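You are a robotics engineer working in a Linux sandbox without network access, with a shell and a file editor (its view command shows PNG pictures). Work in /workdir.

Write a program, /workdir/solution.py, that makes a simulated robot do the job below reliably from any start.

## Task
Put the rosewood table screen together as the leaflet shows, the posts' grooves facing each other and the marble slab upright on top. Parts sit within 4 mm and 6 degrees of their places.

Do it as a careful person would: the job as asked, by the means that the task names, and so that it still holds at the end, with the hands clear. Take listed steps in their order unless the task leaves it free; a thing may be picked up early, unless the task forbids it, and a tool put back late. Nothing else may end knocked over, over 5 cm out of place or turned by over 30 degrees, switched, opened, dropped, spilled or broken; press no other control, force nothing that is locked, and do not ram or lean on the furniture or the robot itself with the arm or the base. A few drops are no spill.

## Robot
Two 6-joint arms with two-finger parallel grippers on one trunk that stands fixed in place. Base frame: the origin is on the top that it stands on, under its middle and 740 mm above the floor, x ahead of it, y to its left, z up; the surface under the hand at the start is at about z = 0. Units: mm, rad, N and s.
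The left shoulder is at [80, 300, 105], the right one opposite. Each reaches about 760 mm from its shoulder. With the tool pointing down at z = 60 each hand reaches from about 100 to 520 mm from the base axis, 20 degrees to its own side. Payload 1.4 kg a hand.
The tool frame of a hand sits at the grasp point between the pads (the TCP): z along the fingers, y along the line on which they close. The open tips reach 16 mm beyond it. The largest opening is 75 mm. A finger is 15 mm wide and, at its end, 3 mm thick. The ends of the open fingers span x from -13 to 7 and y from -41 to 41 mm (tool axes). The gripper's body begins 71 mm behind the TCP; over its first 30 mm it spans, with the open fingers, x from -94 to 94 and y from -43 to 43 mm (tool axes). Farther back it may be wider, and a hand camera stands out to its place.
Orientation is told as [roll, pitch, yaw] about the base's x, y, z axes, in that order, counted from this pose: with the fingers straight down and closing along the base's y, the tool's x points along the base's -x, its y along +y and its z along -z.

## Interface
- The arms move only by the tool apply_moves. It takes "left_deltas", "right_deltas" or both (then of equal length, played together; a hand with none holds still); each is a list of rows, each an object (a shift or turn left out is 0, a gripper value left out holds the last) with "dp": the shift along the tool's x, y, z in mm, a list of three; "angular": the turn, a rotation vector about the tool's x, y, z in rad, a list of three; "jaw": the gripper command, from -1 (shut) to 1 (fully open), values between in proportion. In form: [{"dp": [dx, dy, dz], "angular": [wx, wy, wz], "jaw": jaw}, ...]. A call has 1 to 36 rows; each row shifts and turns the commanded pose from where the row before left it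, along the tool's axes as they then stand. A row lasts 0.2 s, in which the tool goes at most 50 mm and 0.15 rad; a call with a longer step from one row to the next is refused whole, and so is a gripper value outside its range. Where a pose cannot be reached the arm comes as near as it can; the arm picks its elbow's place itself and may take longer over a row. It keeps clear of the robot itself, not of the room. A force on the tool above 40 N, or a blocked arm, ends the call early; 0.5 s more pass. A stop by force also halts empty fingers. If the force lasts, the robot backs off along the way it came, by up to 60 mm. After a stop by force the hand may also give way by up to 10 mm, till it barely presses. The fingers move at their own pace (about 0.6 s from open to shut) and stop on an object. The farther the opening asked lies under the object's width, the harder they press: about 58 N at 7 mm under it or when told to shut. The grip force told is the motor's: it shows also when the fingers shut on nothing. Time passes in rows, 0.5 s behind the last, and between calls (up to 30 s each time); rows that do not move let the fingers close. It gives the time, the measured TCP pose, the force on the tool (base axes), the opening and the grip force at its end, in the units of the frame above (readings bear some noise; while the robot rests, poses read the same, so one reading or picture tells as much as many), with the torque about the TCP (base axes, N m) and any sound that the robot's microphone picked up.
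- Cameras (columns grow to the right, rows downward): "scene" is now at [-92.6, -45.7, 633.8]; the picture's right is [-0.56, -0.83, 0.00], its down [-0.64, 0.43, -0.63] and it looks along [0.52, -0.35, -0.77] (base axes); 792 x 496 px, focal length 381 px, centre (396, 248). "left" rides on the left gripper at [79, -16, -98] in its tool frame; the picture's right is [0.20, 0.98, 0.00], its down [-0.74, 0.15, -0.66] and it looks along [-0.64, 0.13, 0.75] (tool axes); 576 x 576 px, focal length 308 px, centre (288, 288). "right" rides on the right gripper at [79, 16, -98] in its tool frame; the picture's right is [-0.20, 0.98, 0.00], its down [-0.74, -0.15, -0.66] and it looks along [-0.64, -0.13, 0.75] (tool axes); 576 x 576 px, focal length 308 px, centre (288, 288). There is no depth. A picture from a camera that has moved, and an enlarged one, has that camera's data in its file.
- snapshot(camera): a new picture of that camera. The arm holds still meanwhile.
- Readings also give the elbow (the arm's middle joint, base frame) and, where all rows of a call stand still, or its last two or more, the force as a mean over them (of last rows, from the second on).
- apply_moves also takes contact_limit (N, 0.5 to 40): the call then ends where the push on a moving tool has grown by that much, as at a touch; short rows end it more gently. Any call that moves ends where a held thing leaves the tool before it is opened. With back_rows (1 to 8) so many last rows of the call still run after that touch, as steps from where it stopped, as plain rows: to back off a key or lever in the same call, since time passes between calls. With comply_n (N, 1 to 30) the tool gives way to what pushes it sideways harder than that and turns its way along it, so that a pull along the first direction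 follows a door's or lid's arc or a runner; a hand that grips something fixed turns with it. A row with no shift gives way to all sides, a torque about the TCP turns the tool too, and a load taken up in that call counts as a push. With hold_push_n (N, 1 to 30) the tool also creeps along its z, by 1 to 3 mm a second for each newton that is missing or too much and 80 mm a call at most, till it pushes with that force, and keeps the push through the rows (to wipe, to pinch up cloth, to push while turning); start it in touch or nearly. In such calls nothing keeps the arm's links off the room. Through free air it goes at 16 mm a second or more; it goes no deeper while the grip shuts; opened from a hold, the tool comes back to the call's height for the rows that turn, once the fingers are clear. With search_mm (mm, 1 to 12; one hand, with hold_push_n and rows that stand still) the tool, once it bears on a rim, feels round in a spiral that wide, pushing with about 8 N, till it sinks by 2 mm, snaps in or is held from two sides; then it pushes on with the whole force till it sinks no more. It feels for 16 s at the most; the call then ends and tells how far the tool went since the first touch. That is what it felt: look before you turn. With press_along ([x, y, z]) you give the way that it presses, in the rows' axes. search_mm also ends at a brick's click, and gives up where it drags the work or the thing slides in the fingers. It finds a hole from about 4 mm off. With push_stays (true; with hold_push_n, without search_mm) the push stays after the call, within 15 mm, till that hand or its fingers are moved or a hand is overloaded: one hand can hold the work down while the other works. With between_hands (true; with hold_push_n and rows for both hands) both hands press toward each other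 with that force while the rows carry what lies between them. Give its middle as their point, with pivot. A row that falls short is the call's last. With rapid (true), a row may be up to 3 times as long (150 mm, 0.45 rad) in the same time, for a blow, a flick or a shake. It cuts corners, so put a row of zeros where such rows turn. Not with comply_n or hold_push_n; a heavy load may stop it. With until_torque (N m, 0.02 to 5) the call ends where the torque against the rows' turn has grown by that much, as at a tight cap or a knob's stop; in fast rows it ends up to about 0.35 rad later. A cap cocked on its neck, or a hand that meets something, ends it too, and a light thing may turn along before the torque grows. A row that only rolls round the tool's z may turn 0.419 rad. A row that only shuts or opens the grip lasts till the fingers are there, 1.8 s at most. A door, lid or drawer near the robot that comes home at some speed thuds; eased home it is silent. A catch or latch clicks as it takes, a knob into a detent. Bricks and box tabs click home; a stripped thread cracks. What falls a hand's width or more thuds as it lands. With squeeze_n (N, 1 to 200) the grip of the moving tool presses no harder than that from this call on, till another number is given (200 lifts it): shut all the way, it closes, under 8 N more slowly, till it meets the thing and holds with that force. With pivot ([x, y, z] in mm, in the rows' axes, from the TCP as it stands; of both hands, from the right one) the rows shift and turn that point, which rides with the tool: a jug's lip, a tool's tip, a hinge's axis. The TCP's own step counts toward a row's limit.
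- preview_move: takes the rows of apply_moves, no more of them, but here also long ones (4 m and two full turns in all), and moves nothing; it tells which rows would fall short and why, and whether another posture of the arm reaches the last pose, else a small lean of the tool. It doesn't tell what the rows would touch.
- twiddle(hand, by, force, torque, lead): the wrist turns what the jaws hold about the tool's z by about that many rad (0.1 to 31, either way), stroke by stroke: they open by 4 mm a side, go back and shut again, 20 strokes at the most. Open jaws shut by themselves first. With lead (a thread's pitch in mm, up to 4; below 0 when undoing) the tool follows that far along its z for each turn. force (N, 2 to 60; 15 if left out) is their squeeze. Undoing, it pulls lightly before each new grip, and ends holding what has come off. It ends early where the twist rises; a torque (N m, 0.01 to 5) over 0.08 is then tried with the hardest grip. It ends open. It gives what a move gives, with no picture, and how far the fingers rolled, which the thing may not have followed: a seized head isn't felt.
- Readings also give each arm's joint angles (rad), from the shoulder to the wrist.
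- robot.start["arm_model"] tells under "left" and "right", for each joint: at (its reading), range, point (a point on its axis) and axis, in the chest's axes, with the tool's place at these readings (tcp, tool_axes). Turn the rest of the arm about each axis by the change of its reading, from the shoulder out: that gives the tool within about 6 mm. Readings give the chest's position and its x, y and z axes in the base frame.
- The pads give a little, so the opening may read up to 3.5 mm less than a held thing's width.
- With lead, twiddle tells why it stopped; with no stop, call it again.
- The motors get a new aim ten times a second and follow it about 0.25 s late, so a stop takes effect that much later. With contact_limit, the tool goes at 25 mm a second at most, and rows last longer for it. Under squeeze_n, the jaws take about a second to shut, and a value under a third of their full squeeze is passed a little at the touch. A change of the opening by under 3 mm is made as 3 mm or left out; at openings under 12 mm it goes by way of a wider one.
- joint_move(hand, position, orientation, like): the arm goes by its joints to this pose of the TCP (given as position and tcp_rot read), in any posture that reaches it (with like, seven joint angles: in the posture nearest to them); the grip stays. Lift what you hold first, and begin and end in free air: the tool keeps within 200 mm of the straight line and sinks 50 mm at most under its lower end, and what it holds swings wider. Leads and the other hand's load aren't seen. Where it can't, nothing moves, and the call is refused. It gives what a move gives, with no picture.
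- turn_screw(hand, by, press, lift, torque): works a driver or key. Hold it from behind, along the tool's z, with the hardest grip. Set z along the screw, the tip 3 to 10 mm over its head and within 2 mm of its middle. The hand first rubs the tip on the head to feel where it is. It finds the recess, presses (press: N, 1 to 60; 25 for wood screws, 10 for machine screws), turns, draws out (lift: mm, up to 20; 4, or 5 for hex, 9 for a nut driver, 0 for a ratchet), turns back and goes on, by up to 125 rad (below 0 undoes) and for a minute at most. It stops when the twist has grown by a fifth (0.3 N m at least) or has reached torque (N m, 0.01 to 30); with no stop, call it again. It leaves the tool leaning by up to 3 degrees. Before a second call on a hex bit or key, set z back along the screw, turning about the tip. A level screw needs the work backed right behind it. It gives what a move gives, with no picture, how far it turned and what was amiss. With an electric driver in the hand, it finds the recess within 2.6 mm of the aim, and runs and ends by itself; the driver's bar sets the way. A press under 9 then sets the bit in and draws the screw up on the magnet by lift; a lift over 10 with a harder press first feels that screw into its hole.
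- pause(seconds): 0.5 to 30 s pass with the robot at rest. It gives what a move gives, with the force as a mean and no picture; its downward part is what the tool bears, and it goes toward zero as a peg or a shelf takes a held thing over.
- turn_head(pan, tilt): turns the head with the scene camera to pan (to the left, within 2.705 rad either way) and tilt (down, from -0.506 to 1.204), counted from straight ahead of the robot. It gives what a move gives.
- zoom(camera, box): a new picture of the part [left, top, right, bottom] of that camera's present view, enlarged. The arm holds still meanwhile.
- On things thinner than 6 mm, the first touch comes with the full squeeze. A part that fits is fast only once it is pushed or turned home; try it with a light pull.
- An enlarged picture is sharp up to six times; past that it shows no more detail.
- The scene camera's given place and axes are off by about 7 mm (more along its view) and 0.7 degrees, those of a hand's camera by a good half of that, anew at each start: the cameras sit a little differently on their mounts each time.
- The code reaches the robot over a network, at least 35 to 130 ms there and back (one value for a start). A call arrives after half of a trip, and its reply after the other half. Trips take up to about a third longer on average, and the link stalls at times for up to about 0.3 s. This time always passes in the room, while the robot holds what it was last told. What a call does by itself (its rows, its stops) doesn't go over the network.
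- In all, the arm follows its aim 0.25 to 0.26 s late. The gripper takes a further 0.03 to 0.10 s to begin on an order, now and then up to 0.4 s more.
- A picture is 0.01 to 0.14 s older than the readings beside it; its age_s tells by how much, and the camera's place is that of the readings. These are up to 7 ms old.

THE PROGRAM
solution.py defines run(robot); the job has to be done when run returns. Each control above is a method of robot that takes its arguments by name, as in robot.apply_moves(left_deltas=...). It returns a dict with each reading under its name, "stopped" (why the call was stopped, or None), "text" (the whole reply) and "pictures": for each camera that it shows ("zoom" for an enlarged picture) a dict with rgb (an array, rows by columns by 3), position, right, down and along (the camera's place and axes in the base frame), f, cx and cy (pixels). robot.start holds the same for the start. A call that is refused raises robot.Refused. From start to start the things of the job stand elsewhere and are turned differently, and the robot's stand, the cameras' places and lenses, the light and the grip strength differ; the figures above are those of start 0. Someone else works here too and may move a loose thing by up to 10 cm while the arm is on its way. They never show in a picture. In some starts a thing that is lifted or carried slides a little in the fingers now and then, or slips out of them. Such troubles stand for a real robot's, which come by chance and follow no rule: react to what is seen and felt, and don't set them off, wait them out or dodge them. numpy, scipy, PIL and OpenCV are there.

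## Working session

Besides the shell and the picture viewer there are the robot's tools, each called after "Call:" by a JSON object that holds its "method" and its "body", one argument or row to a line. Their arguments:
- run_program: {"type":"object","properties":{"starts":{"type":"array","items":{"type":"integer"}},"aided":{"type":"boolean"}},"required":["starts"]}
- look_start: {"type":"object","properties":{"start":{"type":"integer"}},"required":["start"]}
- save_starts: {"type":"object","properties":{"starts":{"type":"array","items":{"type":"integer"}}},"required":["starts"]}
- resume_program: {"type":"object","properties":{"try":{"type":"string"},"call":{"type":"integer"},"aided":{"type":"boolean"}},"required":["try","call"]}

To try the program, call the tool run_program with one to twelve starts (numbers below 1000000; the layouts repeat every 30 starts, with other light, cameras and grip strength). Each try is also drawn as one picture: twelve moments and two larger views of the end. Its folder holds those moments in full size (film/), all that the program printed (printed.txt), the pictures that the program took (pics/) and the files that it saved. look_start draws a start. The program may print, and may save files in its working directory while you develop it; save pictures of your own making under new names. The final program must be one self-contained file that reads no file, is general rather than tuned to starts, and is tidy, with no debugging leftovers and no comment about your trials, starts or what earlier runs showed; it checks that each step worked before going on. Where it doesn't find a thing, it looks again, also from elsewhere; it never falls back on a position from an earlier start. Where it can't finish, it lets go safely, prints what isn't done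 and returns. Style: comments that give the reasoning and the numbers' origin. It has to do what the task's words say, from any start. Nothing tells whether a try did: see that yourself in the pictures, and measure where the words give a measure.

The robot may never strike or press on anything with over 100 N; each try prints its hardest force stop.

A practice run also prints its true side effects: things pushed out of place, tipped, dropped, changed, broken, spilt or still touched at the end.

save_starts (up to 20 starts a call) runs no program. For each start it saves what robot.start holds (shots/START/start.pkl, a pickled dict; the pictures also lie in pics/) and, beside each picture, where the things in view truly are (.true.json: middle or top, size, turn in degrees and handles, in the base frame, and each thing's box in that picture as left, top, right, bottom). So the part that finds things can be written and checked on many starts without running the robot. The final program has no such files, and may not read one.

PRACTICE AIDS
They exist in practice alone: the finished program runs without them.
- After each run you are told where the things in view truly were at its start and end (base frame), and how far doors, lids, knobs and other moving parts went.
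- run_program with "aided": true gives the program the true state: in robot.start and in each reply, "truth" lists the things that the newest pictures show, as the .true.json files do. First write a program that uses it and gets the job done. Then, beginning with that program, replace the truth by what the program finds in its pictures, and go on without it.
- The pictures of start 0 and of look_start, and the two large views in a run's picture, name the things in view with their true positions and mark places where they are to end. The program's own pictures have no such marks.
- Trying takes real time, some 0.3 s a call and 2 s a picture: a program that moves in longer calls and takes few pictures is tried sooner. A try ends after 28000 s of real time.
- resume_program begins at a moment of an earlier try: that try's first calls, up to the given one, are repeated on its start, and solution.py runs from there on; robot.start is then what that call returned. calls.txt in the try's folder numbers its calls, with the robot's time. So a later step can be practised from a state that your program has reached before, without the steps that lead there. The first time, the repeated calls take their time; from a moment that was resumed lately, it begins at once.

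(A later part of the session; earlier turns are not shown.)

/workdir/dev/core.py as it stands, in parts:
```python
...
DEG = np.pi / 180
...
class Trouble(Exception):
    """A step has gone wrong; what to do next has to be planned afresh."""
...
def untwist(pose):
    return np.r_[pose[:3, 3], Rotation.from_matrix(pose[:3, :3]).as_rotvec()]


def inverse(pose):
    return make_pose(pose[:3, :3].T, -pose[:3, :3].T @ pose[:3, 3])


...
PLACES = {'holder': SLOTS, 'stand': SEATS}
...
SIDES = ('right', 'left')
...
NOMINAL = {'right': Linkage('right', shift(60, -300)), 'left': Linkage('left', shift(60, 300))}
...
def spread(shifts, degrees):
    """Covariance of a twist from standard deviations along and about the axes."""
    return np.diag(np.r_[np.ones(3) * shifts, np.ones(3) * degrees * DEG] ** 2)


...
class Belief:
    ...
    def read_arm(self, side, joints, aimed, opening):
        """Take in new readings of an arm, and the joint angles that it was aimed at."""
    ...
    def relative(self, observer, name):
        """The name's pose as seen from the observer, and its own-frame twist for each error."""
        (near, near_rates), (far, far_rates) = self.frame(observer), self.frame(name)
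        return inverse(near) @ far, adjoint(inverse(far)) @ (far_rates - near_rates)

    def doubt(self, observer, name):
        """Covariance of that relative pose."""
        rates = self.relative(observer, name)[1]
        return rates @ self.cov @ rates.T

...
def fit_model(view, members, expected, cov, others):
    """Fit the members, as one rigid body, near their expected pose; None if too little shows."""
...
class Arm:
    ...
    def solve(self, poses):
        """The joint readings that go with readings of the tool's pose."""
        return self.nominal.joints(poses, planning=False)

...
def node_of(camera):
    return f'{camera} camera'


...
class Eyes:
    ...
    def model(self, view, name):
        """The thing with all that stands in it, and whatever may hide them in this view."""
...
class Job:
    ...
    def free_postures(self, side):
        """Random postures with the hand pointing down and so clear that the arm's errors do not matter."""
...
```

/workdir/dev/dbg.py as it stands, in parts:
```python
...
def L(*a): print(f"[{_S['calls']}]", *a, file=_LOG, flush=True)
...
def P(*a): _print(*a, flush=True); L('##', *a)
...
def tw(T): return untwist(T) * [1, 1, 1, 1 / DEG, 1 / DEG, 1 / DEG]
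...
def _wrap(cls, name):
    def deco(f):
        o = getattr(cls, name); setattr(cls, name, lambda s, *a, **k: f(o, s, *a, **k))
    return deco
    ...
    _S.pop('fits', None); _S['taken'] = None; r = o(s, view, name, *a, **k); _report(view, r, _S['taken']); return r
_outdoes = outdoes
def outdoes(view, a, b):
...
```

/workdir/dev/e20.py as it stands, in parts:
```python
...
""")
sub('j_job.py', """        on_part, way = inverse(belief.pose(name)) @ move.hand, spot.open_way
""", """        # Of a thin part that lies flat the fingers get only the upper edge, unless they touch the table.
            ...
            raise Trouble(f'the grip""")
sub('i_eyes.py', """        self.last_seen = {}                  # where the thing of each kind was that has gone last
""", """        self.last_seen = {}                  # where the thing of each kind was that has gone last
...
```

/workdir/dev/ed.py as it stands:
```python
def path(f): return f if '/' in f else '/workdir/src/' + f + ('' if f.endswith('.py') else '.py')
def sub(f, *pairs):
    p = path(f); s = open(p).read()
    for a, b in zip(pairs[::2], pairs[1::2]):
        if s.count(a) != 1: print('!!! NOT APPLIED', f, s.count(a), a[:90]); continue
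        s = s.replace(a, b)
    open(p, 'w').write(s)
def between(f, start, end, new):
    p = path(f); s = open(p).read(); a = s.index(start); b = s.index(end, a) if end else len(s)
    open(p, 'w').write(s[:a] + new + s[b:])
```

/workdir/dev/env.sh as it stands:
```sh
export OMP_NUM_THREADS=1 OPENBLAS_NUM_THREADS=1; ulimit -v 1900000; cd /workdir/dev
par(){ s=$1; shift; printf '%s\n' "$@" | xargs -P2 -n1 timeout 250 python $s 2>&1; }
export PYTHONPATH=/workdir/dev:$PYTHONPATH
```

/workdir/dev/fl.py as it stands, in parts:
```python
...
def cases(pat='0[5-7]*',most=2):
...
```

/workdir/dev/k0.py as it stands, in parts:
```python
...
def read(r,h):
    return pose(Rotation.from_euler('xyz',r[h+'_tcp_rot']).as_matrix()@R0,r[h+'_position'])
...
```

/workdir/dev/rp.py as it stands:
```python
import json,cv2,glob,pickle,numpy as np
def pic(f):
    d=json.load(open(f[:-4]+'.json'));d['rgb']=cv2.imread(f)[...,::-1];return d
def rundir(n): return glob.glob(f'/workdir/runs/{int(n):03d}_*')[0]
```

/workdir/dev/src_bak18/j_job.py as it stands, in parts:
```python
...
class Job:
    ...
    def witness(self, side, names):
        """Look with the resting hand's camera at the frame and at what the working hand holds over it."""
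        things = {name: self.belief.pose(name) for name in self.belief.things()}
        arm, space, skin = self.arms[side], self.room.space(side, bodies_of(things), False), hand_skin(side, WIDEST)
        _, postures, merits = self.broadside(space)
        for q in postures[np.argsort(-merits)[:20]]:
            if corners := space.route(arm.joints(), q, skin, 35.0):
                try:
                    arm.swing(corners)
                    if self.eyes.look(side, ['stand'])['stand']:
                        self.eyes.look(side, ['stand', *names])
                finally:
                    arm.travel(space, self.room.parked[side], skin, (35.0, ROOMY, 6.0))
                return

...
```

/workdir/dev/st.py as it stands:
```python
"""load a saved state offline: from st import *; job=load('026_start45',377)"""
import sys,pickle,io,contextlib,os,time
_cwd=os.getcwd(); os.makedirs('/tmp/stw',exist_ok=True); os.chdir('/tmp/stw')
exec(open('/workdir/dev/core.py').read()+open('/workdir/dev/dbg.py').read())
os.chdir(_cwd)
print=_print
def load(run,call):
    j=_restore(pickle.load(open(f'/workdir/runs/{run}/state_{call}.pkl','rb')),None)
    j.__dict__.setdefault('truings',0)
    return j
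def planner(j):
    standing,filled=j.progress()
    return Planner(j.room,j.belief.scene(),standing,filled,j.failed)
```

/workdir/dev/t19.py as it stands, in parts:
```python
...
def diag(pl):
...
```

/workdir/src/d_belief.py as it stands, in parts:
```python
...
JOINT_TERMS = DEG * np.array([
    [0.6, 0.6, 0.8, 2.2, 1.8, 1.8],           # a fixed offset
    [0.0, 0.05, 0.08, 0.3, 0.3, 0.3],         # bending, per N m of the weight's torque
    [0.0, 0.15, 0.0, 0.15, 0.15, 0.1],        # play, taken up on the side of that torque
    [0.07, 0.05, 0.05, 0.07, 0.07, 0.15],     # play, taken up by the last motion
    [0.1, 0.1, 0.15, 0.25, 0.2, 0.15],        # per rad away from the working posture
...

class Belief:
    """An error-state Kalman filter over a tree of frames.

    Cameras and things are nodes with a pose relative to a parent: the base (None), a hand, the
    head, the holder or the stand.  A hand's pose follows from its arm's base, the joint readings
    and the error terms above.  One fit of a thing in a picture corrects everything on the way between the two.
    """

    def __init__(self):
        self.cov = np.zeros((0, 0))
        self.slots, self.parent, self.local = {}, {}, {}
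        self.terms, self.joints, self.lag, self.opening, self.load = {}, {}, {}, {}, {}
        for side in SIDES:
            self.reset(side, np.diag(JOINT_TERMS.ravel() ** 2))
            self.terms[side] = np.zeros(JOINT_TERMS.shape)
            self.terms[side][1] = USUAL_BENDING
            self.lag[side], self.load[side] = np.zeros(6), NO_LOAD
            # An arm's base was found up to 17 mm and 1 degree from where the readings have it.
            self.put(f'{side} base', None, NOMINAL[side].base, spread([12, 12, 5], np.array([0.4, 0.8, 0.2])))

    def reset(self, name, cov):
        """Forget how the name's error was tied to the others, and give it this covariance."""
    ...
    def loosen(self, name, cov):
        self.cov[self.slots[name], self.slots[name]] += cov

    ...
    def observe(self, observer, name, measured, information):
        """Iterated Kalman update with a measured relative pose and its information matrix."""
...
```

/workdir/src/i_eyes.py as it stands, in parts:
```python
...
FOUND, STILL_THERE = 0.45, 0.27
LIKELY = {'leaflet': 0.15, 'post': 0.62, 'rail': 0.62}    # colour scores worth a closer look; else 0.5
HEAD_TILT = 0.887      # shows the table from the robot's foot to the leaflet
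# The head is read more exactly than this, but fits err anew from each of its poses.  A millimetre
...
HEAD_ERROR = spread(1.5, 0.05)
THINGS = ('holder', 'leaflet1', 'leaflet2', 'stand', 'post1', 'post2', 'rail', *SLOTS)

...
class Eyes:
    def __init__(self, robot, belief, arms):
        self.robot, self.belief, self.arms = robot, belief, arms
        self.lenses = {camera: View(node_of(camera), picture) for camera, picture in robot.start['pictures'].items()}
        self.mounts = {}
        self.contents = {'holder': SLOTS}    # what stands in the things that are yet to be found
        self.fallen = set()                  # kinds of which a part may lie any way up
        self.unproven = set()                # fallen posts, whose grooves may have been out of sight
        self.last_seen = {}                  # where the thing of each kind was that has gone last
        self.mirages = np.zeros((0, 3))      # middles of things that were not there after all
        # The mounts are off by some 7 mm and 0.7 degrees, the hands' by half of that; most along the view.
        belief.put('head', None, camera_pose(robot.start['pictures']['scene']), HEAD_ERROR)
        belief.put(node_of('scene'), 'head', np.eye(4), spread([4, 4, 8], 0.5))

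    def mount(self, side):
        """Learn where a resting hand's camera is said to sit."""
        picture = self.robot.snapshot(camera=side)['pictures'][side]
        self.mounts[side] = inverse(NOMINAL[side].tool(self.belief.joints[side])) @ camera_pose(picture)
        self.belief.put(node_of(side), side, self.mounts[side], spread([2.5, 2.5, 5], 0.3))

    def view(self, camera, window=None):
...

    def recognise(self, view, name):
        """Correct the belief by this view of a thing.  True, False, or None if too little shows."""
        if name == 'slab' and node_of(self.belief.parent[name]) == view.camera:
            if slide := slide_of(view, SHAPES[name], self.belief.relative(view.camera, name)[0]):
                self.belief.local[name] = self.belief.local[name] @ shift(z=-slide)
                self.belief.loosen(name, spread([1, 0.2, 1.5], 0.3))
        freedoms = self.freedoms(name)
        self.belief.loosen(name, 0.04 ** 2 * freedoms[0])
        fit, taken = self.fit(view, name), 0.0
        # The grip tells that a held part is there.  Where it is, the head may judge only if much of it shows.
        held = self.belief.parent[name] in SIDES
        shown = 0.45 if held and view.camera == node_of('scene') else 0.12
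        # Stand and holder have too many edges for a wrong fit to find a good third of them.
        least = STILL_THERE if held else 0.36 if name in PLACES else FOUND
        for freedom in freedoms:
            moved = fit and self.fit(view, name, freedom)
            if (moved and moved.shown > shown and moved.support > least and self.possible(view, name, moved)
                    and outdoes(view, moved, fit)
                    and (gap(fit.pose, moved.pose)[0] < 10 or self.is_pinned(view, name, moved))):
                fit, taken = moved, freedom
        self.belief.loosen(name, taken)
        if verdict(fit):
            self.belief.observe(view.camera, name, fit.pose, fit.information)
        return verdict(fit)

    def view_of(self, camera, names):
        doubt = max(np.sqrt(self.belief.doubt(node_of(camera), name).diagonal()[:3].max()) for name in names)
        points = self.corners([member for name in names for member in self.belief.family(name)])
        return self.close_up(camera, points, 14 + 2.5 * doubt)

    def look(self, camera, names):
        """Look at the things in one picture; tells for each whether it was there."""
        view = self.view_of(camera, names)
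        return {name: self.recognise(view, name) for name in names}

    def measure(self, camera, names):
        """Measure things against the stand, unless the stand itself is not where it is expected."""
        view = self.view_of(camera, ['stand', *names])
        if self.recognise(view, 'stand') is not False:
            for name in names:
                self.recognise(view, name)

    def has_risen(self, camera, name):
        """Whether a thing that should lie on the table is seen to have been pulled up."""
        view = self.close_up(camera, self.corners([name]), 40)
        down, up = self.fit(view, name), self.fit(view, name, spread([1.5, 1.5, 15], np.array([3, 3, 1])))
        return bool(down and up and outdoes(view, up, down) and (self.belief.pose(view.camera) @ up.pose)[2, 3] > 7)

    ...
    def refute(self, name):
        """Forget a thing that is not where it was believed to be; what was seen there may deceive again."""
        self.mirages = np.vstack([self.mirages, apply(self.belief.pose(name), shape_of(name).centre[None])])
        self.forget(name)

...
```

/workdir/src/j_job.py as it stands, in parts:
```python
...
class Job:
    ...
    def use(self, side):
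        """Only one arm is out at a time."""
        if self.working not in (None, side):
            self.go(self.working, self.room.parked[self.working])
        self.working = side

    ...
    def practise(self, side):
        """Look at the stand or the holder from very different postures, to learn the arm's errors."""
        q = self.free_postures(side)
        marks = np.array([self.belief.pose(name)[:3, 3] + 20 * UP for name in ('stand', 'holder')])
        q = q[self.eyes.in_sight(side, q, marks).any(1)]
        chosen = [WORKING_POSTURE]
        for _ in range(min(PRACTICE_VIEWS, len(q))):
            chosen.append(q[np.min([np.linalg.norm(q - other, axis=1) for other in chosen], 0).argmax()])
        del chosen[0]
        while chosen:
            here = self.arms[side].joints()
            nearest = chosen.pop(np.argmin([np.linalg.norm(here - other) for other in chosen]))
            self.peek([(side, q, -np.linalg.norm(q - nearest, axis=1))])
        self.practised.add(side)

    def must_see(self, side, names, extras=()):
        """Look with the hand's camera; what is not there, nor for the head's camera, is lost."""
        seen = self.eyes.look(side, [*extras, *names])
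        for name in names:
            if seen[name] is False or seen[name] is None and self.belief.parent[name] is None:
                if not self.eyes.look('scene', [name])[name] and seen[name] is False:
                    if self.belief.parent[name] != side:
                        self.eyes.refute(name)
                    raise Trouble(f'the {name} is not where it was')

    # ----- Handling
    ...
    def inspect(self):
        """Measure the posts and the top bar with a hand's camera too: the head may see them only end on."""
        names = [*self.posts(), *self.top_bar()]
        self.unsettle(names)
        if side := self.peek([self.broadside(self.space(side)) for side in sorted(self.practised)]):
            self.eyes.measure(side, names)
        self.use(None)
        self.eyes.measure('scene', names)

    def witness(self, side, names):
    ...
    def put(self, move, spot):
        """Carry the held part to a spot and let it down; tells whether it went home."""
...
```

```bash
cd /workdir/dev; . ./env.sh; cat > fl2.py <<'EOF'
from fl import *
for run,side,n,j,v in cases(sys.argv[1]):
    b=j.belief;e=j.eyes
    for name in ('holder','stand'):
        if name not in b.parent or n>450: continue
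        exp=b.relative(v.camera,name)[0]; cov=b.doubt(v.camera,name); mem,oth=e.model(v,name)
        f=fit_model(v,mem,exp,cov,oth)
        if not f or f.shown<0.1: continue
        seq=[f]
        for k in range(4):
            g=fit_model(v,mem,seq[-1].pose,0.5*cov,oth)
            if not g or g.support<seq[-1].support+0.02: break
            seq.append(g)
        best=seq[-1]; off=untwist(inverse(exp)@best.pose); chi=off@np.linalg.solve(cov+spread(1,0.3),off)
        print(run,side[0],n,name,f'sh{best.shown:.2f}','tilt',round(np.degrees(np.sqrt(cov[3,3]+cov[4,4])),1),*[f'{x.support:.2f}' for x in seq],'chi2',round(chi,1),'off',(off*[1,1,1,57,57,57]).round(0),'<<<' if best.support<0.55 or chi>14 or len(seq)>2 else '',flush=True)
EOF
(python fl2.py '07[24]*' > /tmp/fl1.txt 2>&1 &  python fl2.py '0[56]*' > /tmp/fl2.txt 2>&1; wait); cat /tmp/fl1.txt /tmp/fl2.txt | awk '{n++} /<<</{print} END{print n}'; cat > /tmp/t.py <<'EOF'
import sys; sys.path.insert(0,'/workdir/dev')
from st import *
import glob,re
for run in ('074_start200','074_start206','074_start207'):
    for s in sorted(int(re.findall(r'state_(\d+)',f)[0]) for f in glob.glob(f'/workdir/runs/{run}/state_*.pkl'))[:9]:
        j=load(run,s); b=j.belief; out=[]
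        for side in SIDES:
            qs=j.free_postures(side)[:12]; t=[]
            for q in qs:
                b.read_arm(side,q,q,75); c=b.doubt(node_of(side),'stand'); t.append(np.degrees(np.sqrt(c[3,3]+c[4,4])))
            out.append((side,side in j.practised,np.round([min(t),np.median(t),max(t)],1).tolist()))
        c=b.doubt(node_of('scene'),'stand')
        print(run,s,out,np.degrees(np.sqrt(c[3,3]+c[4,4])).round(2))
EOF
python /tmp/t.py
```

```text
072_start191 r 34 holder sh0.64 tilt 2.9 0.53 chi2 10.7 off [ 38. -25. -21.  -4.  -1.  -1.] <<<
072_start192 r 52 holder sh0.34 tilt 3.1 0.70 chi2 18.6 off [ -3. -12. -25.  -3.  -0.   3.] <<<
072_start192 r 52 stand sh0.86 tilt 3.1 0.80 chi2 20.4 off [ 13.   4. -12.  -1.  -3.   4.] <<<
072_start198 l 395 stand sh0.37 tilt 3.0 0.41 chi2 7.6 off [-26. -24. -42.  -3.  -1.   2.] <<<
074_start201 r 52 holder sh0.67 tilt 3.1 0.53 chi2 6.7 off [  6. -13.  -5.   0.  -2.   1.] <<<
074_start201 l 39 holder sh0.41 tilt 2.8 0.24 0.41 chi2 30.4 off [ -2.  24. -20.  -1.  -1.   3.] <<<
074_start204 r 46 stand sh0.47 tilt 3.1 0.52 chi2 2.9 off [-4. -0.  3.  1.  2. -1.] <<<
074_start206 l 43 holder sh0.18 tilt 2.8 0.33 0.60 0.67 chi2 15.7 off [ 27. -27.  -5.  -1.  -2.  -5.] <<<
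074_start206 l 259 stand sh0.56 tilt 3.1 0.55 chi2 14.8 off [ 2. 12.  6.  0. -7. -1.] <<<
074_start207 r 48 stand sh0.26 tilt 3.0 0.52 0.54 0.56 chi2 6.7 off [-1. 17. -2.  3. -2.  1.] <<<
057_start162 r 34 stand sh0.06 tilt 2.8 0.11 0.24 0.30 0.32 chi2 28.2 off [32. 38. 38.  8. -1. -2.] <<<
057_start163 r 41 stand sh0.11 tilt 3.1 0.19 0.22 chi2 9.7 off [ 10. -16.   5.  -2.  -1.   2.] <<<
061_start171 l 256 holder sh0.13 tilt 3.1 0.12 chi2 9.8 off [ 36.  -8. -12.   0.  -6.  -1.] <<<
061_start172 r 44 stand sh0.29 tilt 2.8 0.52 chi2 4.7 off [-11.  24.  -7.   2.   2.  -1.] <<<
061_start174 r 48 stand sh0.47 tilt 3.1 0.54 chi2 1.4 off [ 3.  5.  5.  0. -2.  0.] <<<
061_start176 l 54 holder sh0.16 tilt 2.8 0.38 0.69 chi2 15.7 off [ 21. -24.   2.  -1.  -2.  -6.] <<<
061_start176 l 54 stand sh0.81 tilt 2.8 0.25 0.71 chi2 14.3 off [19. 18.  7.  2.  1. -6.] <<<
061_start176 l 262 holder sh0.60 tilt 3.1 0.52 0.54 chi2 9.5 off [20.  3.  5.  3. -6. -3.] <<<
061_start177 r 43 stand sh0.22 tilt 3.0 0.60 0.66 0.70 chi2 5.9 off [ 1. 10. -5.  3. -2.  1.] <<<
249
074_start200 41 [('right', False, [0.6, 0.8, 0.9]), ('left', False, [2.8, 2.9, 3.2])] 0.16
074_start200 61 [('right', True, [0.3, 0.4, 0.4]), ('left', False, [2.8, 2.9, 3.2])] 0.14
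074_start200 79 [('right', True, [0.3, 0.4, 0.4]), ('left', False, [2.8, 3.0, 3.1])] 0.11
074_start200 103 [('right', True, [0.3, 0.4, 0.4]), ('left', False, [2.8, 3.0, 3.2])] 0.24
074_start200 136 [('right', True, [0.3, 0.3, 0.4]), ('left', False, [2.8, 3.0, 3.1])] 0.12
074_start200 161 [('right', True, [0.3, 0.3, 0.4]), ('left', False, [2.8, 3.0, 3.1])] 0.11
074_start200 195 [('right', True, [0.3, 0.3, 0.3]), ('left', False, [2.8, 3.0, 3.1])] 0.06
074_start200 229 [('right', True, [0.3, 0.3, 0.3]), ('left', False, [2.8, 3.0, 3.1])] 0.05
074_start200 262 [('right', True, [0.3, 0.3, 0.3]), ('left', False, [2.8, 3.0, 3.1])] 0.04
074_start206 46 [('right', False, [0.5, 1.1, 1.4]), ('left', False, [0.6, 0.8, 1.3])] 0.11
074_start206 65 [('right', True, [0.3, 0.3, 0.5]), ('left', False, [0.6, 0.8, 1.3])] 0.11
074_start206 90 [('right', True, [0.4, 0.4, 0.5]), ('left', False, [0.6, 0.8, 1.3])] 0.23
074_start206 123 [('right', True, [0.3, 0.3, 0.4]), ('left', False, [0.6, 0.8, 1.3])] 0.14
074_start206 148 [('right', True, [0.3, 0.3, 0.4]), ('left', False, [0.6, 0.8, 1.3])] 0.14
074_start206 184 [('right', True, [0.3, 0.3, 0.4]), ('left', False, [0.6, 0.8, 1.3])] 0.06
074_start206 224 [('right', True, [0.3, 0.3, 0.4]), ('left', False, [0.6, 0.8, 1.3])] 0.05
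074_start206 246 [('right', True, [0.3, 0.3, 0.4]), ('left', True, [0.3, 0.4, 0.5])] 0.05
074_start206 280 [('right', True, [0.3, 0.3, 0.4]), ('left', True, [0.3, 0.3, 0.4])] 0.04
074_start207 49 [('right', False, [0.5, 0.8, 1.0]), ('left', False, [2.8, 2.9, 3.2])] 0.22
074_start207 69 [('right', False, [0.4, 0.8, 1.0]), ('left', True, [0.3, 0.4, 0.5])] 0.19
074_start207 96 [('right', False, [0.5, 0.8, 1.0]), ('left', True, [0.4, 0.4, 0.5])] 0.28
074_start207 128 [('right', False, [0.4, 0.7, 1.0]), ('left', True, [0.3, 0.4, 0.4])] 0.15
074_start207 155 [('right', False, [0.4, 0.7, 1.0]), ('left', True, [0.3, 0.3, 0.4])] 0.15
074_start207 178 [('right', True, [0.3, 0.3, 0.4]), ('left', True, [0.3, 0.3, 0.4])] 0.12
074_start207 216 [('right', True, [0.3, 0.3, 0.3]), ('left', True, [0.3, 0.3, 0.3])] 0.1
074_start207 246 [('right', True, [0.3, 0.3, 0.3]), ('left', True, [0.3, 0.3, 0.3])] 0.1
074_start207 281 [('right', True, [0.3, 0.3, 0.3]), ('left', True, [0.3, 0.3, 0.4])] 0.09
```

```bash
cd /workdir/dev; . ./env.sh; python - <<'EOF'
from ed import *
sub('i_eyes.py', '''    def recognise(self, view, name):
        """Correct the belief by this view of a thing.  True, False, or None if too little shows."""
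''', '''    def vagueness(self, camera, name):
        """Degrees by which a camera may be tilted against a thing: 3 for an untried arm, 0.3 for a practised one."""
        return np.sqrt(np.trace(self.belief.doubt(camera, name)[3:5, 3:5])) / DEG

    def take_bearings(self, view, name):
        """Recognise the stand or the holder from an arm that may be 40 mm and 7 degrees off its readings.

        So wide a search often stops halfway, and is taken up from there.  A true fit then finds half
        of the edges or more; a wrong one finds up to 0.4, and would spoil all that follows.
        """
        fit, (members, others) = self.fit(view, name), self.model(view, name)
        while fit:
            again = fit_model(view, members, fit.pose, self.belief.doubt(view.camera, name) / 2, others)
            if not again or again.support < fit.support + 0.02:
                break
            fit = again
        if not fit or fit.shown < 0.15 or fit.support < STILL_THERE + 0.06 * min(self.vagueness(view.camera, name), 3):
            return None
        self.belief.observe(view.camera, name, fit.pose, fit.information)
        return True

    def recognise(self, view, name):
        """Correct the belief by this view of a thing.  True, False, or None if too little shows."""
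        if name in PLACES and view.camera != node_of('scene') and self.vagueness(view.camera, name) > VAGUE:
            return self.take_bearings(view, name)
''', '''HEAD_TILT = 0.887 ''', '''VAGUE = 0.8            # degrees of doubt in a hand's camera, as are left after its first look
HEAD_TILT = 0.887 ''',
'''        self.belief.put(node_of(side), side, self.mounts[side], spread([2.5, 2.5, 5], 0.3))
''', '''        self.belief.put(node_of(side), side, self.mounts[side], MOUNT_ERROR)

    def mistrust(self, side):
        """Have an arm's errors learnt anew."""
        for node, cov in ((side, TERMS_ERROR), (f'{side} base', BASE_ERROR), (node_of(side), MOUNT_ERROR)):
            self.belief.loosen(node, cov)
''',
'''        # The mounts are off by some 7 mm and 0.7 degrees, the hands' by half of that; most along the view.
''', '''        # The head's mount is off by some 7 mm and 0.7 degrees, most of it along the view.
''',
'''THINGS = (''', '''MOUNT_ERROR = spread([2.5, 2.5, 5], 0.3)    # of a hand's camera: half as much as the head's
THINGS = (''')
sub('d_belief.py', '''            self.reset(side, np.diag(JOINT_TERMS.ravel() ** 2))
''', '''            self.reset(side, TERMS_ERROR)
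''', '''            # An arm's base was found up to 17 mm and 1 degree from where the readings have it.
            self.put(f'{side} base', None, NOMINAL[side].base, spread([12, 12, 5], np.array([0.4, 0.8, 0.2])))
''', '''            self.put(f'{side} base', None, NOMINAL[side].base, BASE_ERROR)
''', '''class Belief:
''', '''TERMS_ERROR = np.diag(JOINT_TERMS.ravel() ** 2)
# An arm's base may be up to 17 mm and 1 degree from where the readings have it.
BASE_ERROR = spread([12, 12, 5], np.array([0.4, 0.8, 0.2]))


class Belief:
''')
sub('j_job.py', '''        self.practised.add(side)

''', '''        if min(self.eyes.vagueness(node_of(side), name) for name in PLACES) > 2 * VAGUE:
            raise Trouble(f'the {side} camera recognises neither the stand nor the holder')
        self.practised.add(side)

''', '''                if not self.eyes.look('scene', [name])[name] and seen[name] is False:
                    if self.belief.parent[name] != side:
                        self.eyes.refute(name)
                    raise Trouble(f'the {name} is not where it was')
''', '''                there = self.eyes.look('scene', [name])[name]
                if not there and seen[name] is False:
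                    if self.belief.parent[name] != side:
                        self.eyes.refute(name)
                    raise Trouble(f'the {name} is not where it was')
                # If the hand's camera still misses so large a thing, the fault is in the arm's model.
                if name in PLACES and seen[name] is False and self.eyes.look(side, [name])[name] is False:
                    self.eyes.mistrust(side)
                    self.practised.discard(side)
                    return self.must_see(side, names, extras)
''')
s=open('dbg.py').read()
s=s.replace("_outdoes = outdoes", '''@_wrap(Eyes, 'take_bearings')
def _(o, s, view, name):
    v = s.vagueness(view.camera, name); e = s.belief.relative(view.camera, name)[0]; r = o(s, view, name); L(f'## bearings {name} vague {v:.1f} {r}', tw(inverse(e) @ s.belief.relative(view.camera, name)[0])); return r
@_wrap(Eyes, 'mistrust')
def _(o, s, side): P('MISTRUST', _S['calls'], side); return o(s, side)
_outdoes = outdoes''',1)
open('dbg.py','w').write(s)
EOF
awk 'length>120{print FILENAME": "FNR}' ../src/*.py; python build.py dbg.py maxtroubles=6 ../runs/074_start201/state_323.pkl
```

```text
(no output)
```

Call:
{"method": "resume_program", "body": {
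  "try": "074_start201",
  "call": 323
}}

```text
start 201: the program ran to its end; ended at 1249 s after 404 calls; force stops 0; side effects: none; picture: runs/075_start201/film.png
truly, at the start (base frame, mm): screen stand middle [215.0, -174.0, 14.0], turned -116.0 degrees; grooved post middle [148.0, -417.0, 9.0], turned 81.0 degrees; grooved post middle [213.0, -396.0, 9.0], turned 86.0 degrees; carved bracket middle [255.0, 139.0, 46.0], turned 148.0 degrees; carved bracket middle [234.0, 105.0, 46.0], turned 148.0 degrees; carved bracket middle [212.0, 71.0, 46.0], turned 148.0 degrees; carved bracket middle [191.0, 38.0, 46.0], turned 148.0 degrees; carved panel middle [264.0, 63.0, 25.0], turned -122.0 degrees; cross rail middle [388.0, -161.0, 8.0], turned 84.0 degrees; marble slab middle [302.0, 38.0, 89.0], turned -122.0 degrees; small block middle [338.0, 260.0, 11.0], turned -76.0 degrees; small block middle [328.0, 325.0, 11.0], turned 10.0 degrees; leaflet middle [539.0, -264.0, 133.0], turned -84.0 degrees; large cap block middle [363.0, 410.0, 18.0], turned -82.0 degrees; small block middle [256.0, 289.0, 11.0], turned -99.0 degrees; small block middle [256.0, 357.0, 11.0], turned -87.0 degrees
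truly, at the end (base frame, mm): screen stand middle [290.0, -174.0, 14.0], turned 180.0 degrees; grooved post middle [211.0, -173.0, 82.0], turned 0.0 degrees; grooved post middle [368.0, -174.0, 82.0], turned 180.0 degrees; carved bracket middle [211.0, -203.0, 53.0], turned -90.0 degrees; carved bracket middle [368.0, -145.0, 53.0], turned 89.0 degrees; carved bracket middle [212.0, -145.0, 53.0], turned 90.0 degrees; carved panel middle [290.0, -174.0, 47.0], turned 180.0 degrees; cross rail middle [289.0, -174.0, 74.0], turned 0.0 degrees; marble slab middle [290.0, -174.0, 164.0], turned 180.0 degrees; small block middle [256.0, 357.0, 11.0], turned -87.0 degrees; small block middle [256.0, 425.0, 11.0], turned -6.0 degrees; small block middle [328.0, 325.0, 11.0], turned 10.0 degrees; large cap block middle [363.0, 410.0, 18.0], turned -82.0 degrees; small block middle [256.0, 289.0, 11.0], turned -99.0 degrees; small block middle [188.0, 357.0, 11.0], turned 5.0 degrees; small block middle [188.0, 425.0, 11.0], turned -83.0 degrees
MISTRUST 332 left
MISTRUST 406 left
c727 The screen is put together.
b2l****** b3l> b3l> b3r b4l> b4l> b4r plr.. rlr.. sbr..
end calls 727 pics 110 real 1185s sim 1249s
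```

```bash
cd /workdir/dev; . ./env.sh; ./lg 75_start201 323 440 "line to|settled|jaw" | cut -c1-150 | head -90
```

```text
[323] ## c323 434s plan(2s) bracket2:l -> bracket1 tilt 55 drop 0
[330] fit 0 c330 l holder False 0.18/0.20 sh0.50 f 365 [1.2 0.7 2.1 -0.1 -0.3 -0.1]
[330] fit 1 c330 l bracket2 True-MOVED 0.39/0.39/0.52 sh0.79 f 365 [-3.1 3. 9.9 1.8 -1.3 1.3]
[331] fit 2 c331 s holder True 0.46/0.39 sh0.41 f 1291 [-0.5 0.5 0.7 -0. -0. 0.4]
[332] fit 3 c332 l holder False 0.17/0.15 sh0.51 f 369 [1.9 -0.6 2.4 -0.1 -0.2 -0.5]
[332] ## MISTRUST 332 left
[333] ## bearings holder vague 3.3 None [0. 0. 0. 0. 0. 0.]
[333] fit 4 c333 l holder None 0.45 sh0.45 f 308 [-21.9 1.1 13.8 1.2 1.8 1.6]
[333] fit 5 c333 l bracket2 True 0.52/0.52/0.53 sh0.81 f 308 [-0.3 0.4 0.1 0.5 0.2 0.9]
[334] fit 6 c334 s holder True 0.48/0.38 sh0.41 f 1313 [-0.1 -0.1 0.1 -0. -0. 0. ]
[336] ## bearings holder vague 1.3 None [0. 0. 0. 0. 0. 0.]
[336] fit 7 c336 l holder None 0.13 sh0.54 f 348 [0.9 -4.5 4.4 -1. -0.8 -0.9]
[336] fit 8 c336 l bracket2 True 0.28/0.39/0.39 sh0.90 f 348 [1.5 -1.9 1.1 0.3 0.6 0.8]
[337] fit 9 c337 s holder True 0.47/0.45 sh0.43 f 1313 [-0. 0. -0. 0. 0. 0.1]
[343] fit 10 c343 l bracket2 True-MOVED 0.34/0.40/0.51 sh0.60 f 653 [-10.6 0.3 -0. 0.5 4. 0.2]
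[348] fit 11 c348 l bracket2 True 0.47/0.52/0.56 sh0.60 f 373 [-0.2 -0. 0. -0. -0. -0.2]
[348] ## bearings stand vague 1.7 None [0. 0. 0. 0. 0. 0.]
[348] fit 12 c348 l stand None 0.33 sh0.23 f 373 [-7.3 0.3 -7.8 0.3 0.9 -0.2]
[349] fit 13 c349 s stand True 0.63/0.63 sh0.87 f 1236 [-0.2 0.7 -0.3 0. 0. 0. ]
[351] fit 14 c351 l bracket2 True 0.44/0.49/0.54 sh0.60 f 345 [-0.2 -0. 0.1 -0.1 -0. -0.2]
[351] ## bearings stand vague 1.7 True [-10.9 9.5 -0.5 0.3 0.4 -0.9]
[351] fit 15 c351 l stand True 0.46 sh0.23 f 345 [-11.2 5.3 -2.3 -0.5 0.7 -2.3]
[355] fit 16 c355 s bracket2 True 0.50/0.70/0.78 sh0.26 f 1216 [-3.2 0.8 0.2 0.1 0.4 0.5]
[355] fit 17 c355 s stand True 0.61/0.60 sh0.76 f 1216 [0. 0. 0. -0. 0. 0.]
[356] fit 18 c356 l bracket2 True-MOVED 0.39/0.54/0.56 sh0.65 f 388 [-4.3 -0.7 0.3 -1.1 1.8 0.5]
[356] fit 19 c356 l stand True-MOVED 0.51/0.65 sh0.25 f 388 [0.6 4.9 -0.9 0.2 -0.2 0.9]
[362] ## rub 1.6 [-3.3 0.7 -3.8] -> [-0.8 -3.3 -2.7]
[363] ## rub 2.4 [-0.8 -3.3 -2.7] -> [-1.6 -2.1 -2.4]
[364] ## rub 3.2 [-1.6 -2.1 -2.4] -> [-2.1 -2. -3.1]
[366] ## rub 2.4 [-2.3 1.5 -3.1] -> [-1.7 -0.2 -2.6]
[368] ## rub 2.4 [2. -5.1 -2.6] -> [-0.7 -1.1 -1.7]
[370] ## rub 2.4 [-7.7 -1.4 -1.7] -> [1.6 -9.2 10.4]
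[376] fit 20 c376 l stand True-MOVED 0.25/0.63 sh0.36 f 403 [0.8 9.8 -0.4 0.1 0.1 -2.2]
[376] fit 21 c376 l bracket2 True 0.59/0.63/0.64 sh0.86 f 403 [-0.5 -0.1 1.2 0.3 -0.7 -0.1]
[376] ## c376 572s plan(2s) bracket3:l -> ([130.0, -70.0], -135) tilt 24 drop 0
[380] fit 22 c380 l stand True 0.71/0.74 sh0.11 f 308 [6.4 -11.7 12. -1. -0.7 -0. ]
[380] fit 23 c380 l holder False 0.19/0.27 sh0.64 f 308 [0.6 1.9 -1.1 -0.4 0. -0.1]
[383] fit 24 c383 l stand True-MOVED 0.45/0.64 sh0.34 f 308 [-27.5 1.6 -7.1 1.2 2.5 -1.8]
[383] fit 25 c383 l holder False 0.26/0.34 sh0.41 f 308 [-1.3 -0.4 0.5 0.1 -0. -0.4]
[386] fit 26 c386 l stand True-MOVED 0.29/0.64 sh0.21 f 308 [-5.9 5.1 -10.9 1. 0.4 0.1]
[386] fit 27 c386 l rail True 0.77/0.91 sh0.38 f 308 [2.2 -8.8 -4.2 0.1 -0.6 0.3]
[386] fit 28 c386 l holder True 0.32/0.32 sh0.70 f 308 [-0.2 -1. 1. -0.1 -0.1 -0.2]
[391] fit 29 c391 l stand True-MOVED 0.35/0.48 sh0.74 f 308 [3.7 -1.9 16. -0.8 -0.5 1.1]
[391] fit 30 c391 l rail True-MOVED 0.43/0.89 sh0.79 f 308 [4. -12.3 -0.1 0. -0. 0.6]
[391] fit 31 c391 l holder False 0.20/0.34 sh0.42 f 308 [-0.8 0.4 0. 0. -0. -0.1]
[396] fit 32 c396 l stand True-MOVED 0.27/0.70 sh0.33 f 308 [22.5 -16.7 11. -0.5 -1.7 0.2]
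[396] fit 33 c396 l holder True 0.38/0.37 sh0.62 f 308 [4.6 -0.9 1.8 0.5 -0.1 -0.2]
[399] fit 34 c399 l stand True 0.44/0.40 sh0.66 f 308 [0.2 -2.7 5.8 -0.9 -0.3 -0. ]
[399] fit 35 c399 l rail True-MOVED 0.87/0.94 sh0.75 f 308 [5.1 -3.3 0. -0. -0. 0.9]
[399] fit 36 c399 l holder True-MOVED 0.34/0.63 sh0.40 f 308 [-9.2 -4.3 0.2 -0. 0. 0.8]
[399] ## c399 607s plan(2s) bracket3:l -> ([130.0, -10.0], -120) tilt 24 drop 0
[404] fit 37 c404 l holder False 0.21/0.14 sh0.59 f 413 [3.4 0.7 2.6 -0. -0.4 0.1]
[404] fit 38 c404 l bracket3 True-MOVED 0.35/0.43/0.52 sh1.00 f 413 [-1.2 4.7 14.7 0. -1. -2.2]
[405] fit 39 c405 s holder True-MOVED 0.23/0.44 sh0.57 f 1277 [9.8 5. -0. 0. -0. -1.1]
[406] fit 40 c406 l holder False 0.20/0.26 sh0.61 f 414 [0.6 3.8 2.5 0.4 -0.2 0.2]
[406] ## MISTRUST 406 left
[407] ## bearings holder vague 3.3 True [-9.8 -1.4 11.7 0.1 0.6 0.6]
[407] fit 41 c407 l holder True 0.45 sh0.59 f 308 [-9.2 -1.1 11.1 0.2 0.3 0.5]
[407] fit 42 c407 l bracket3 True-MOVED 0.32/0.34/0.52 sh0.96 f 308 [-0.9 -4.1 -10.7 0.2 -1.3 1. ]
[409] fit 43 c409 l holder True 0.56/0.56 sh0.51 f 345 [-0.8 0.1 -0.1 0.1 -0. 0. ]
[409] fit 44 c409 l bracket3 True-MOVED 0.37/0.50/0.52 sh0.86 f 345 [1. 0.2 -2.3 -0. 0.1 -0.5]
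[415] fit 45 c415 l bracket3 True 0.47/0.48/0.52 sh0.52 f 643 [-0.7 -0.2 -0.6 -0.3 1.3 0.7]
[419] fit 46 c419 l bracket3 True 0.53/0.62/0.61 sh0.54 f 708 [-0. 0.1 0.6 -0. -0.2 0. ]
[421] fit 47 c421 l bracket3 True 0.53/0.62/0.62 sh0.53 f 710 [-0. 0.1 0.1 -0. -0.2 0.1]
[424] fit 48 c424 l bracket3 True 0.56/0.65/0.64 sh0.53 f 708 [-0. 0.1 0.1 0. -0.1 0. ]
[431] fit 49 c431 l bracket3 True 0.63/0.63 sh1.00 f 691 [-1.4 1.4 0.9 0.3 0.1 -1.3]
[431] ## c431 654s plan(1s) bracket3:r -> bracket3 tilt 0 drop 0
[438] fit 50 c438 r bracket3 True 0.63/0.62 sh1.00 f 1296 [-1. -3.2 0.2 -0.1 0. -0.1]
[440] fit 51 c440 r bracket3 True 0.67/0.69 sh1.00 f 1146 [-0.4 -0.8 0.4 -0. 0. -0.2]
```

```bash
cd /workdir/dev; . ./env.sh; python - <<'EOF'
from ed import *
between('i_eyes.py', '''    def look(self, camera, names):''', '''    def has_risen(''', '''    def look(self, camera, names):
        """Look at the things in one picture; tells for each whether it was there.

        What stands in a thing that has just been missed cannot be judged.
        """
        view, seen = self.view_of(camera, names), {}
        for name in names:
            seen[name] = None if seen.get(self.belief.parent[name]) is False else self.recognise(view, name)
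        return seen

''')
sub('j_job.py', '''self.eyes.look(side, [name])[name] is False:
                    self.eyes.mistrust(side)
                    self.practised.discard(side)
                    return self.must_see(side, names, extras)
''', '''self.eyes.look(side, names)[name] is False:
                    self.eyes.mistrust(side)
                    self.practised.discard(side)
                    raise Trouble(f"the {side} camera and the head's disagree about the {name}")
''', '''            self.eyes.measure(side, names)
        self.use(None)
        self.eyes.measure('scene', names)
''', '''            self.eyes.look(side, ['stand', *names])
        self.use(None)
        self.eyes.look('scene', ['stand', *names])
''', '''                        self.eyes.measure(side, names)
''', '''                        self.eyes.look(side, ['stand', *names])
''')
EOF
grep -n "measure(" ../src/*.py dbg.py; awk 'length>120{print FILENAME": "FNR}' ../src/*.py; ./lg 74_start201 440 1000 "line to|settled|jaw|rub|credit" | grep -v "bracket. True\|holder True\|stand True" | cut -c1-130 | sed -n '30,110p'
```

```text
[686] fit 256 c686 l holder False 0.19/0.32 sh0.50 f 414 [-1. 0.2 -0.7 0. 0.2 -0.2]
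[689] fit 259 c689 l holder False 0.19/0.26 sh0.52 f 417 [2. -1.9 2.6 -0.2 -0.4 -0.3]
[707] ## c707 The bracket4 does not go home.
[721] ## c721 The bracket4 does not go home.
[756] ## c756 The bracket4 does not go home.
[756] ## c756 Trouble: the bracket4 can be put nowhere.
[760] ## take stock
[762] fit 279 c762 s rail True 0.81/0.82 sh1.00 f 1471 [-0.1 0. -0. -0. -0.1 -0. ]
[768] fit 281 c768 s bracket4 id 0.15 sh0.92 f 1471 [15.3 -8.4 7.3 2.5 -1.9 -2.8]
[769] fit 282 c769 s bracket4 id 0.11 sh0.72 f 1486 [7.4 -8.1 -4.1 -13.1 4.8 3.4]
[770] fit 283 c770 s bracket4 id 0.15 sh0.91 f 1486 [-9. 9.2 5.3 10.6 3.2 -0. ]
[771] fit 284 c771 s bracket4 id 0.23 sh0.85 f 1486 [8.2 -7.5 3. 9.7 8.9 -1.4]
[772] fit 285 c772 s bracket4 id 0.13 sh0.45 f 1478 [1.6 -1.9 4.8 -0.2 -0.4 0.3]
[773] fit 286 c773 s bracket4 id 0.18 sh1.00 f 1486 [12.3 22.5 -0.6 0. -0. 2.3]
[774] fit 287 c774 s bracket4 id 0.18 sh1.00 f 1478 [0.9 10.5 -27.5 27.7 0. 0. ]
[775] fit 288 c775 s bracket4 id 0.19 sh1.00 f 1486 [3.8 4.8 -0. 0. -0. -17.7]
[776] fit 289 c776 s bracket4 id 0.19 sh1.00 f 1478 [19. 14. -0.4 0. -0. -10.9]
[777] fit 290 c777 s bracket4 id 0.18 sh1.00 f 1486 [-0. -3.3 0.1 0. -0. -10.3]
[778] fit 291 c778 s bracket4 id 0.14 sh1.00 f 1486 [-0.5 -8.9 18.2 -4. -0. -0. ]
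[782] fit 293 c782 r rail True 0.78/0.79 sh1.00 f 308 [-0.6 -0.2 -0.7 0. -0.2 -0.1]
[783] fit 295 c783 r bracket4 id 0.21 sh0.71 f 1278 [6.4 -0.6 -3.1 3.5 -4.2 0.5]
[784] fit 296 c784 r bracket4 id 0.20 sh0.90 f 1387 [-2.2 2.4 25. 10.3 -1.4 -4. ]
[785] fit 297 c785 r bracket4 id 0.23 sh0.85 f 1505 [-1.3 -1.3 16.2 25.3 2.2 -6.6]
[786] fit 298 c786 r bracket4 id 0.24 sh0.44 f 1531 [11. 0.5 -1. -18.1 -6.3 -2.3]
[788] fit 299 c788 r bracket4 id 0.16 sh1.00 f 1544 [0.1 0.7 -1.2 -0.4 0. 0. ]
[790] fit 300 c790 r bracket4 id 0.24 sh0.82 f 1531 [3. -11.7 0. -0. 0. 7.5]
[795] fit 301 c795 l stand None 0.13/0.61 sh0.12 f 308 [-2.4 -2.1 0.3 -0.2 0.2 0. ]
[795] fit 302 c795 l rail True-MOVED 0.37/0.70 sh0.47 f 308 [11.1 15.3 1.1 0.2 0. -1.7]
[799] fit 304 c799 l bracket4 id 0.15 sh0.83 f 1544 [-1.2 0.6 1. 1.4 0.8 -1.2]
[801] fit 305 c801 l bracket4 id 0.20 sh1.00 f 1544 [5. -6.4 -0. 0. 0. 4.5]
[802] fit 306 c802 l bracket4 id 0.19 sh1.00 f 1492 [1.2 -1.8 0. 0. -0. -17.9]
[803] fit 307 c803 l bracket4 id 0.18 sh1.00 f 1544 [-0.1 0.7 0.6 -22.2 -0. 0. ]
[809] fit 309 c809 r rail True 0.84/0.84 sh1.00 f 308 [-0.4 0.3 -0.4 0. -0.1 0.2]
[810] fit 311 c810 r bracket4 id 0.20 sh0.68 f 1544 [2.5 2.7 10.2 -5.6 1.5 2.5]
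[811] fit 312 c811 r bracket4 id 0.30 sh0.48 f 1531 [-0.6 0.1 3.2 2.9 3.4 -2.3]
[815] fit 313 c815 r bracket4 id 0.26 sh0.55 f 1544 [-0.1 26.5 22.1 -19.7 -0. 0. ]
[816] fit 314 c816 r bracket4 id 0.19 sh0.51 f 1544 [-0.2 19.6 32.5 0.6 -0. 0. ]
[817] fit 315 c817 r bracket4 id 0.24 sh0.99 f 1544 [-0.1 -0.4 11.7 -0. -0. 0. ]
[822] fit 317 c822 r rail True 0.85/0.85 sh0.91 f 308 [-0.1 -0.2 -0.3 0. -0. 0.1]
[823] fit 319 c823 r bracket4 id 0.08 sh0.29 f 1544 [0.2 0.4 0.3 0.1 0.2 -0.3]
[824] fit 320 c824 r bracket4 id 0.12 sh0.22 f 1544 [4.6 -0.7 -13.2 -15.6 3. -0.2]
[827] fit 321 c827 r bracket4 id 0.13 sh0.65 f 1216 [0.6 -2.2 -2.3 2.5 1.1 1.1]
[836] fit 322 c836 r bracket4 id 0.23 sh1.00 f 1287 [0.4 -9.5 -2.1 -13.3 0.1 0. ]
[837] fit 323 c837 r bracket4 id 0.24 sh1.00 f 1316 [-7. -0.4 4.6 0.1 23.8 -0.1]
[838] fit 324 c838 r bracket4 id 0.13 sh0.75 f 1242 [0.3 10.8 -14.4 17.8 0.1 -0.1]
[847] fit 326 c847 r bracket4 id 0.12 sh1.00 f 1316 [0.1 2.3 8.6 0.4 0. -0. ]
[848] fit 327 c848 r bracket4 id 0.15 sh1.00 f 1480 [10.4 -2.9 -0.1 0. -0. 0.6]
[849] fit 328 c849 r bracket4 id 0.13 sh1.00 f 1468 [11.2 4.1 -0.1 0. 0. -6.1]
[852] fit 330 c852 r rail True 0.82/0.83 sh1.00 f 308 [-0.2 -1. -0.2 0. -0.1 0.2]
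[857] fit 332 c857 r bracket4 id 0.17 sh0.80 f 850 [0.3 -1.8 1. 3. 1. -0. ]
[857] ## c857 Trouble: not found: bracket4.
[859] ## take stock
[866] fit 335 c866 s rail id 0.83 sh1.00 f 1486 [-6.1 3.2 -1.9 -0. -0.1 5.1]
[867] fit 336 c867 s bracket4 id 0.12 sh0.84 f 1478 [9.5 -6.6 0.2 -6.5 2.6 1.2]
[868] fit 337 c868 s bracket4 id 0.13 sh0.84 f 1486 [5.6 -4.9 -0.4 -8.6 5.5 3.6]
[869] fit 338 c869 s bracket4 id 0.24 sh0.94 f 1486 [-8.5 12.5 8.5 16.8 -2.3 0.1]
[870] fit 339 c870 s bracket4 id 0.22 sh0.78 f 1478 [-5.4 -0.2 -6.9 20.1 -1.3 -1.3]
[871] fit 340 c871 s bracket4 id 0.15 sh0.45 f 1478 [0.5 -0.6 2. 0. 0.8 0.2]
[872] fit 341 c872 s bracket4 id 0.15 sh1.00 f 1486 [15.1 12.4 -0.2 -0. -0. 7.2]
[873] fit 342 c873 s bracket4 id 0.19 sh1.00 f 1486 [0.7 10.4 -27.2 27.4 0.1 0. ]
[874] fit 343 c874 s bracket4 id 0.17 sh1.00 f 1486 [11.8 16.5 -0. 0. 0. -7.6]
[875] fit 344 c875 s bracket4 id 0.20 sh1.00 f 1486 [18.4 18.3 -0.3 -0. -0. 3.1]
[876] fit 345 c876 s bracket4 id 0.18 sh1.00 f 1486 [-5.2 -1.6 -0.1 -0. -0. -15.1]
[877] fit 346 c877 s bracket4 id 0.20 sh1.00 f 1486 [-0.4 -14.5 23.6 -12.7 -0. -0. ]
[880] fit 349 c880 l rail True 0.85/0.88 sh0.25 f 308 [-3.1 4.5 0.2 0. 0.1 -0.1]
[881] fit 350 c881 l bracket4 id 0.14 sh0.20 f 1531 [-11. -1.6 -3. -7.2 -10. 0.6]
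[882] fit 351 c882 l bracket4 id 0.07 sh0.43 f 1544 [-0.1 -0.1 -0. -0.1 -0.1 0.3]
[883] fit 352 c883 l bracket4 id 0.11 sh0.49 f 1444 [4.9 5.8 2.3 -5.8 3.2 3.7]
[884] fit 353 c884 l bracket4 id 0.27 sh0.88 f 1356 [2. 0.4 2.6 -3.4 2.7 -2. ]
[886] fit 354 c886 l bracket4 id 0.24 sh1.00 f 1009 [3.5 3.6 0.1 -0. 0.1 2.7]
[887] fit 355 c887 l bracket4 id 0.24 sh0.71 f 1421 [-6.2 -1.3 -0. 0. 0. 8.9]
[888] fit 356 c888 l bracket4 id 0.24 sh1.00 f 1083 [1.4 -0.6 0.2 -0. 0.1 -6.1]
[892] fit 358 c892 l bracket4 id 0.18 sh0.52 f 1200 [-3.8 -4.3 -5.5 -2.1 -1.4 3.1]
[894] fit 359 c894 l bracket4 id 0.20 sh0.97 f 1096 [3.7 7. 11.6 -13.6 -3.1 -6.3]
[895] fit 360 c895 l bracket4 id 0.26 sh0.89 f 1045 [2. -0.8 -1.8 -1.4 -0.9 1. ]
[897] fit 361 c897 l bracket4 id 0.24 sh0.43 f 960 [-0. -21.6 -19. -4.8 0. -0. ]
[898] fit 362 c898 l bracket4 id 0.27 sh1.00 f 960 [-0. 6.9 1.1 7. 0. 0. ]
[899] fit 363 c899 l bracket4 id 0.36 sh0.74 f 1015 [0. 22.5 -17.2 7.1 0. 0. ]
[902] fit 365 c902 l holder False 0.12/0.33 sh0.34 f 308 [-1.4 0. -0.1 -0. 0. 0. ]
[906] fit 366 c906 l bracket4 id 0.49 sh0.67 f 1124 [2.5 2.3 10.2 4.3 2.2 -1.1]
[908] ## c908 2072s plan(1s) bracket4:l -> ([160.0, -10.0], -105) tilt 55 drop 0
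```

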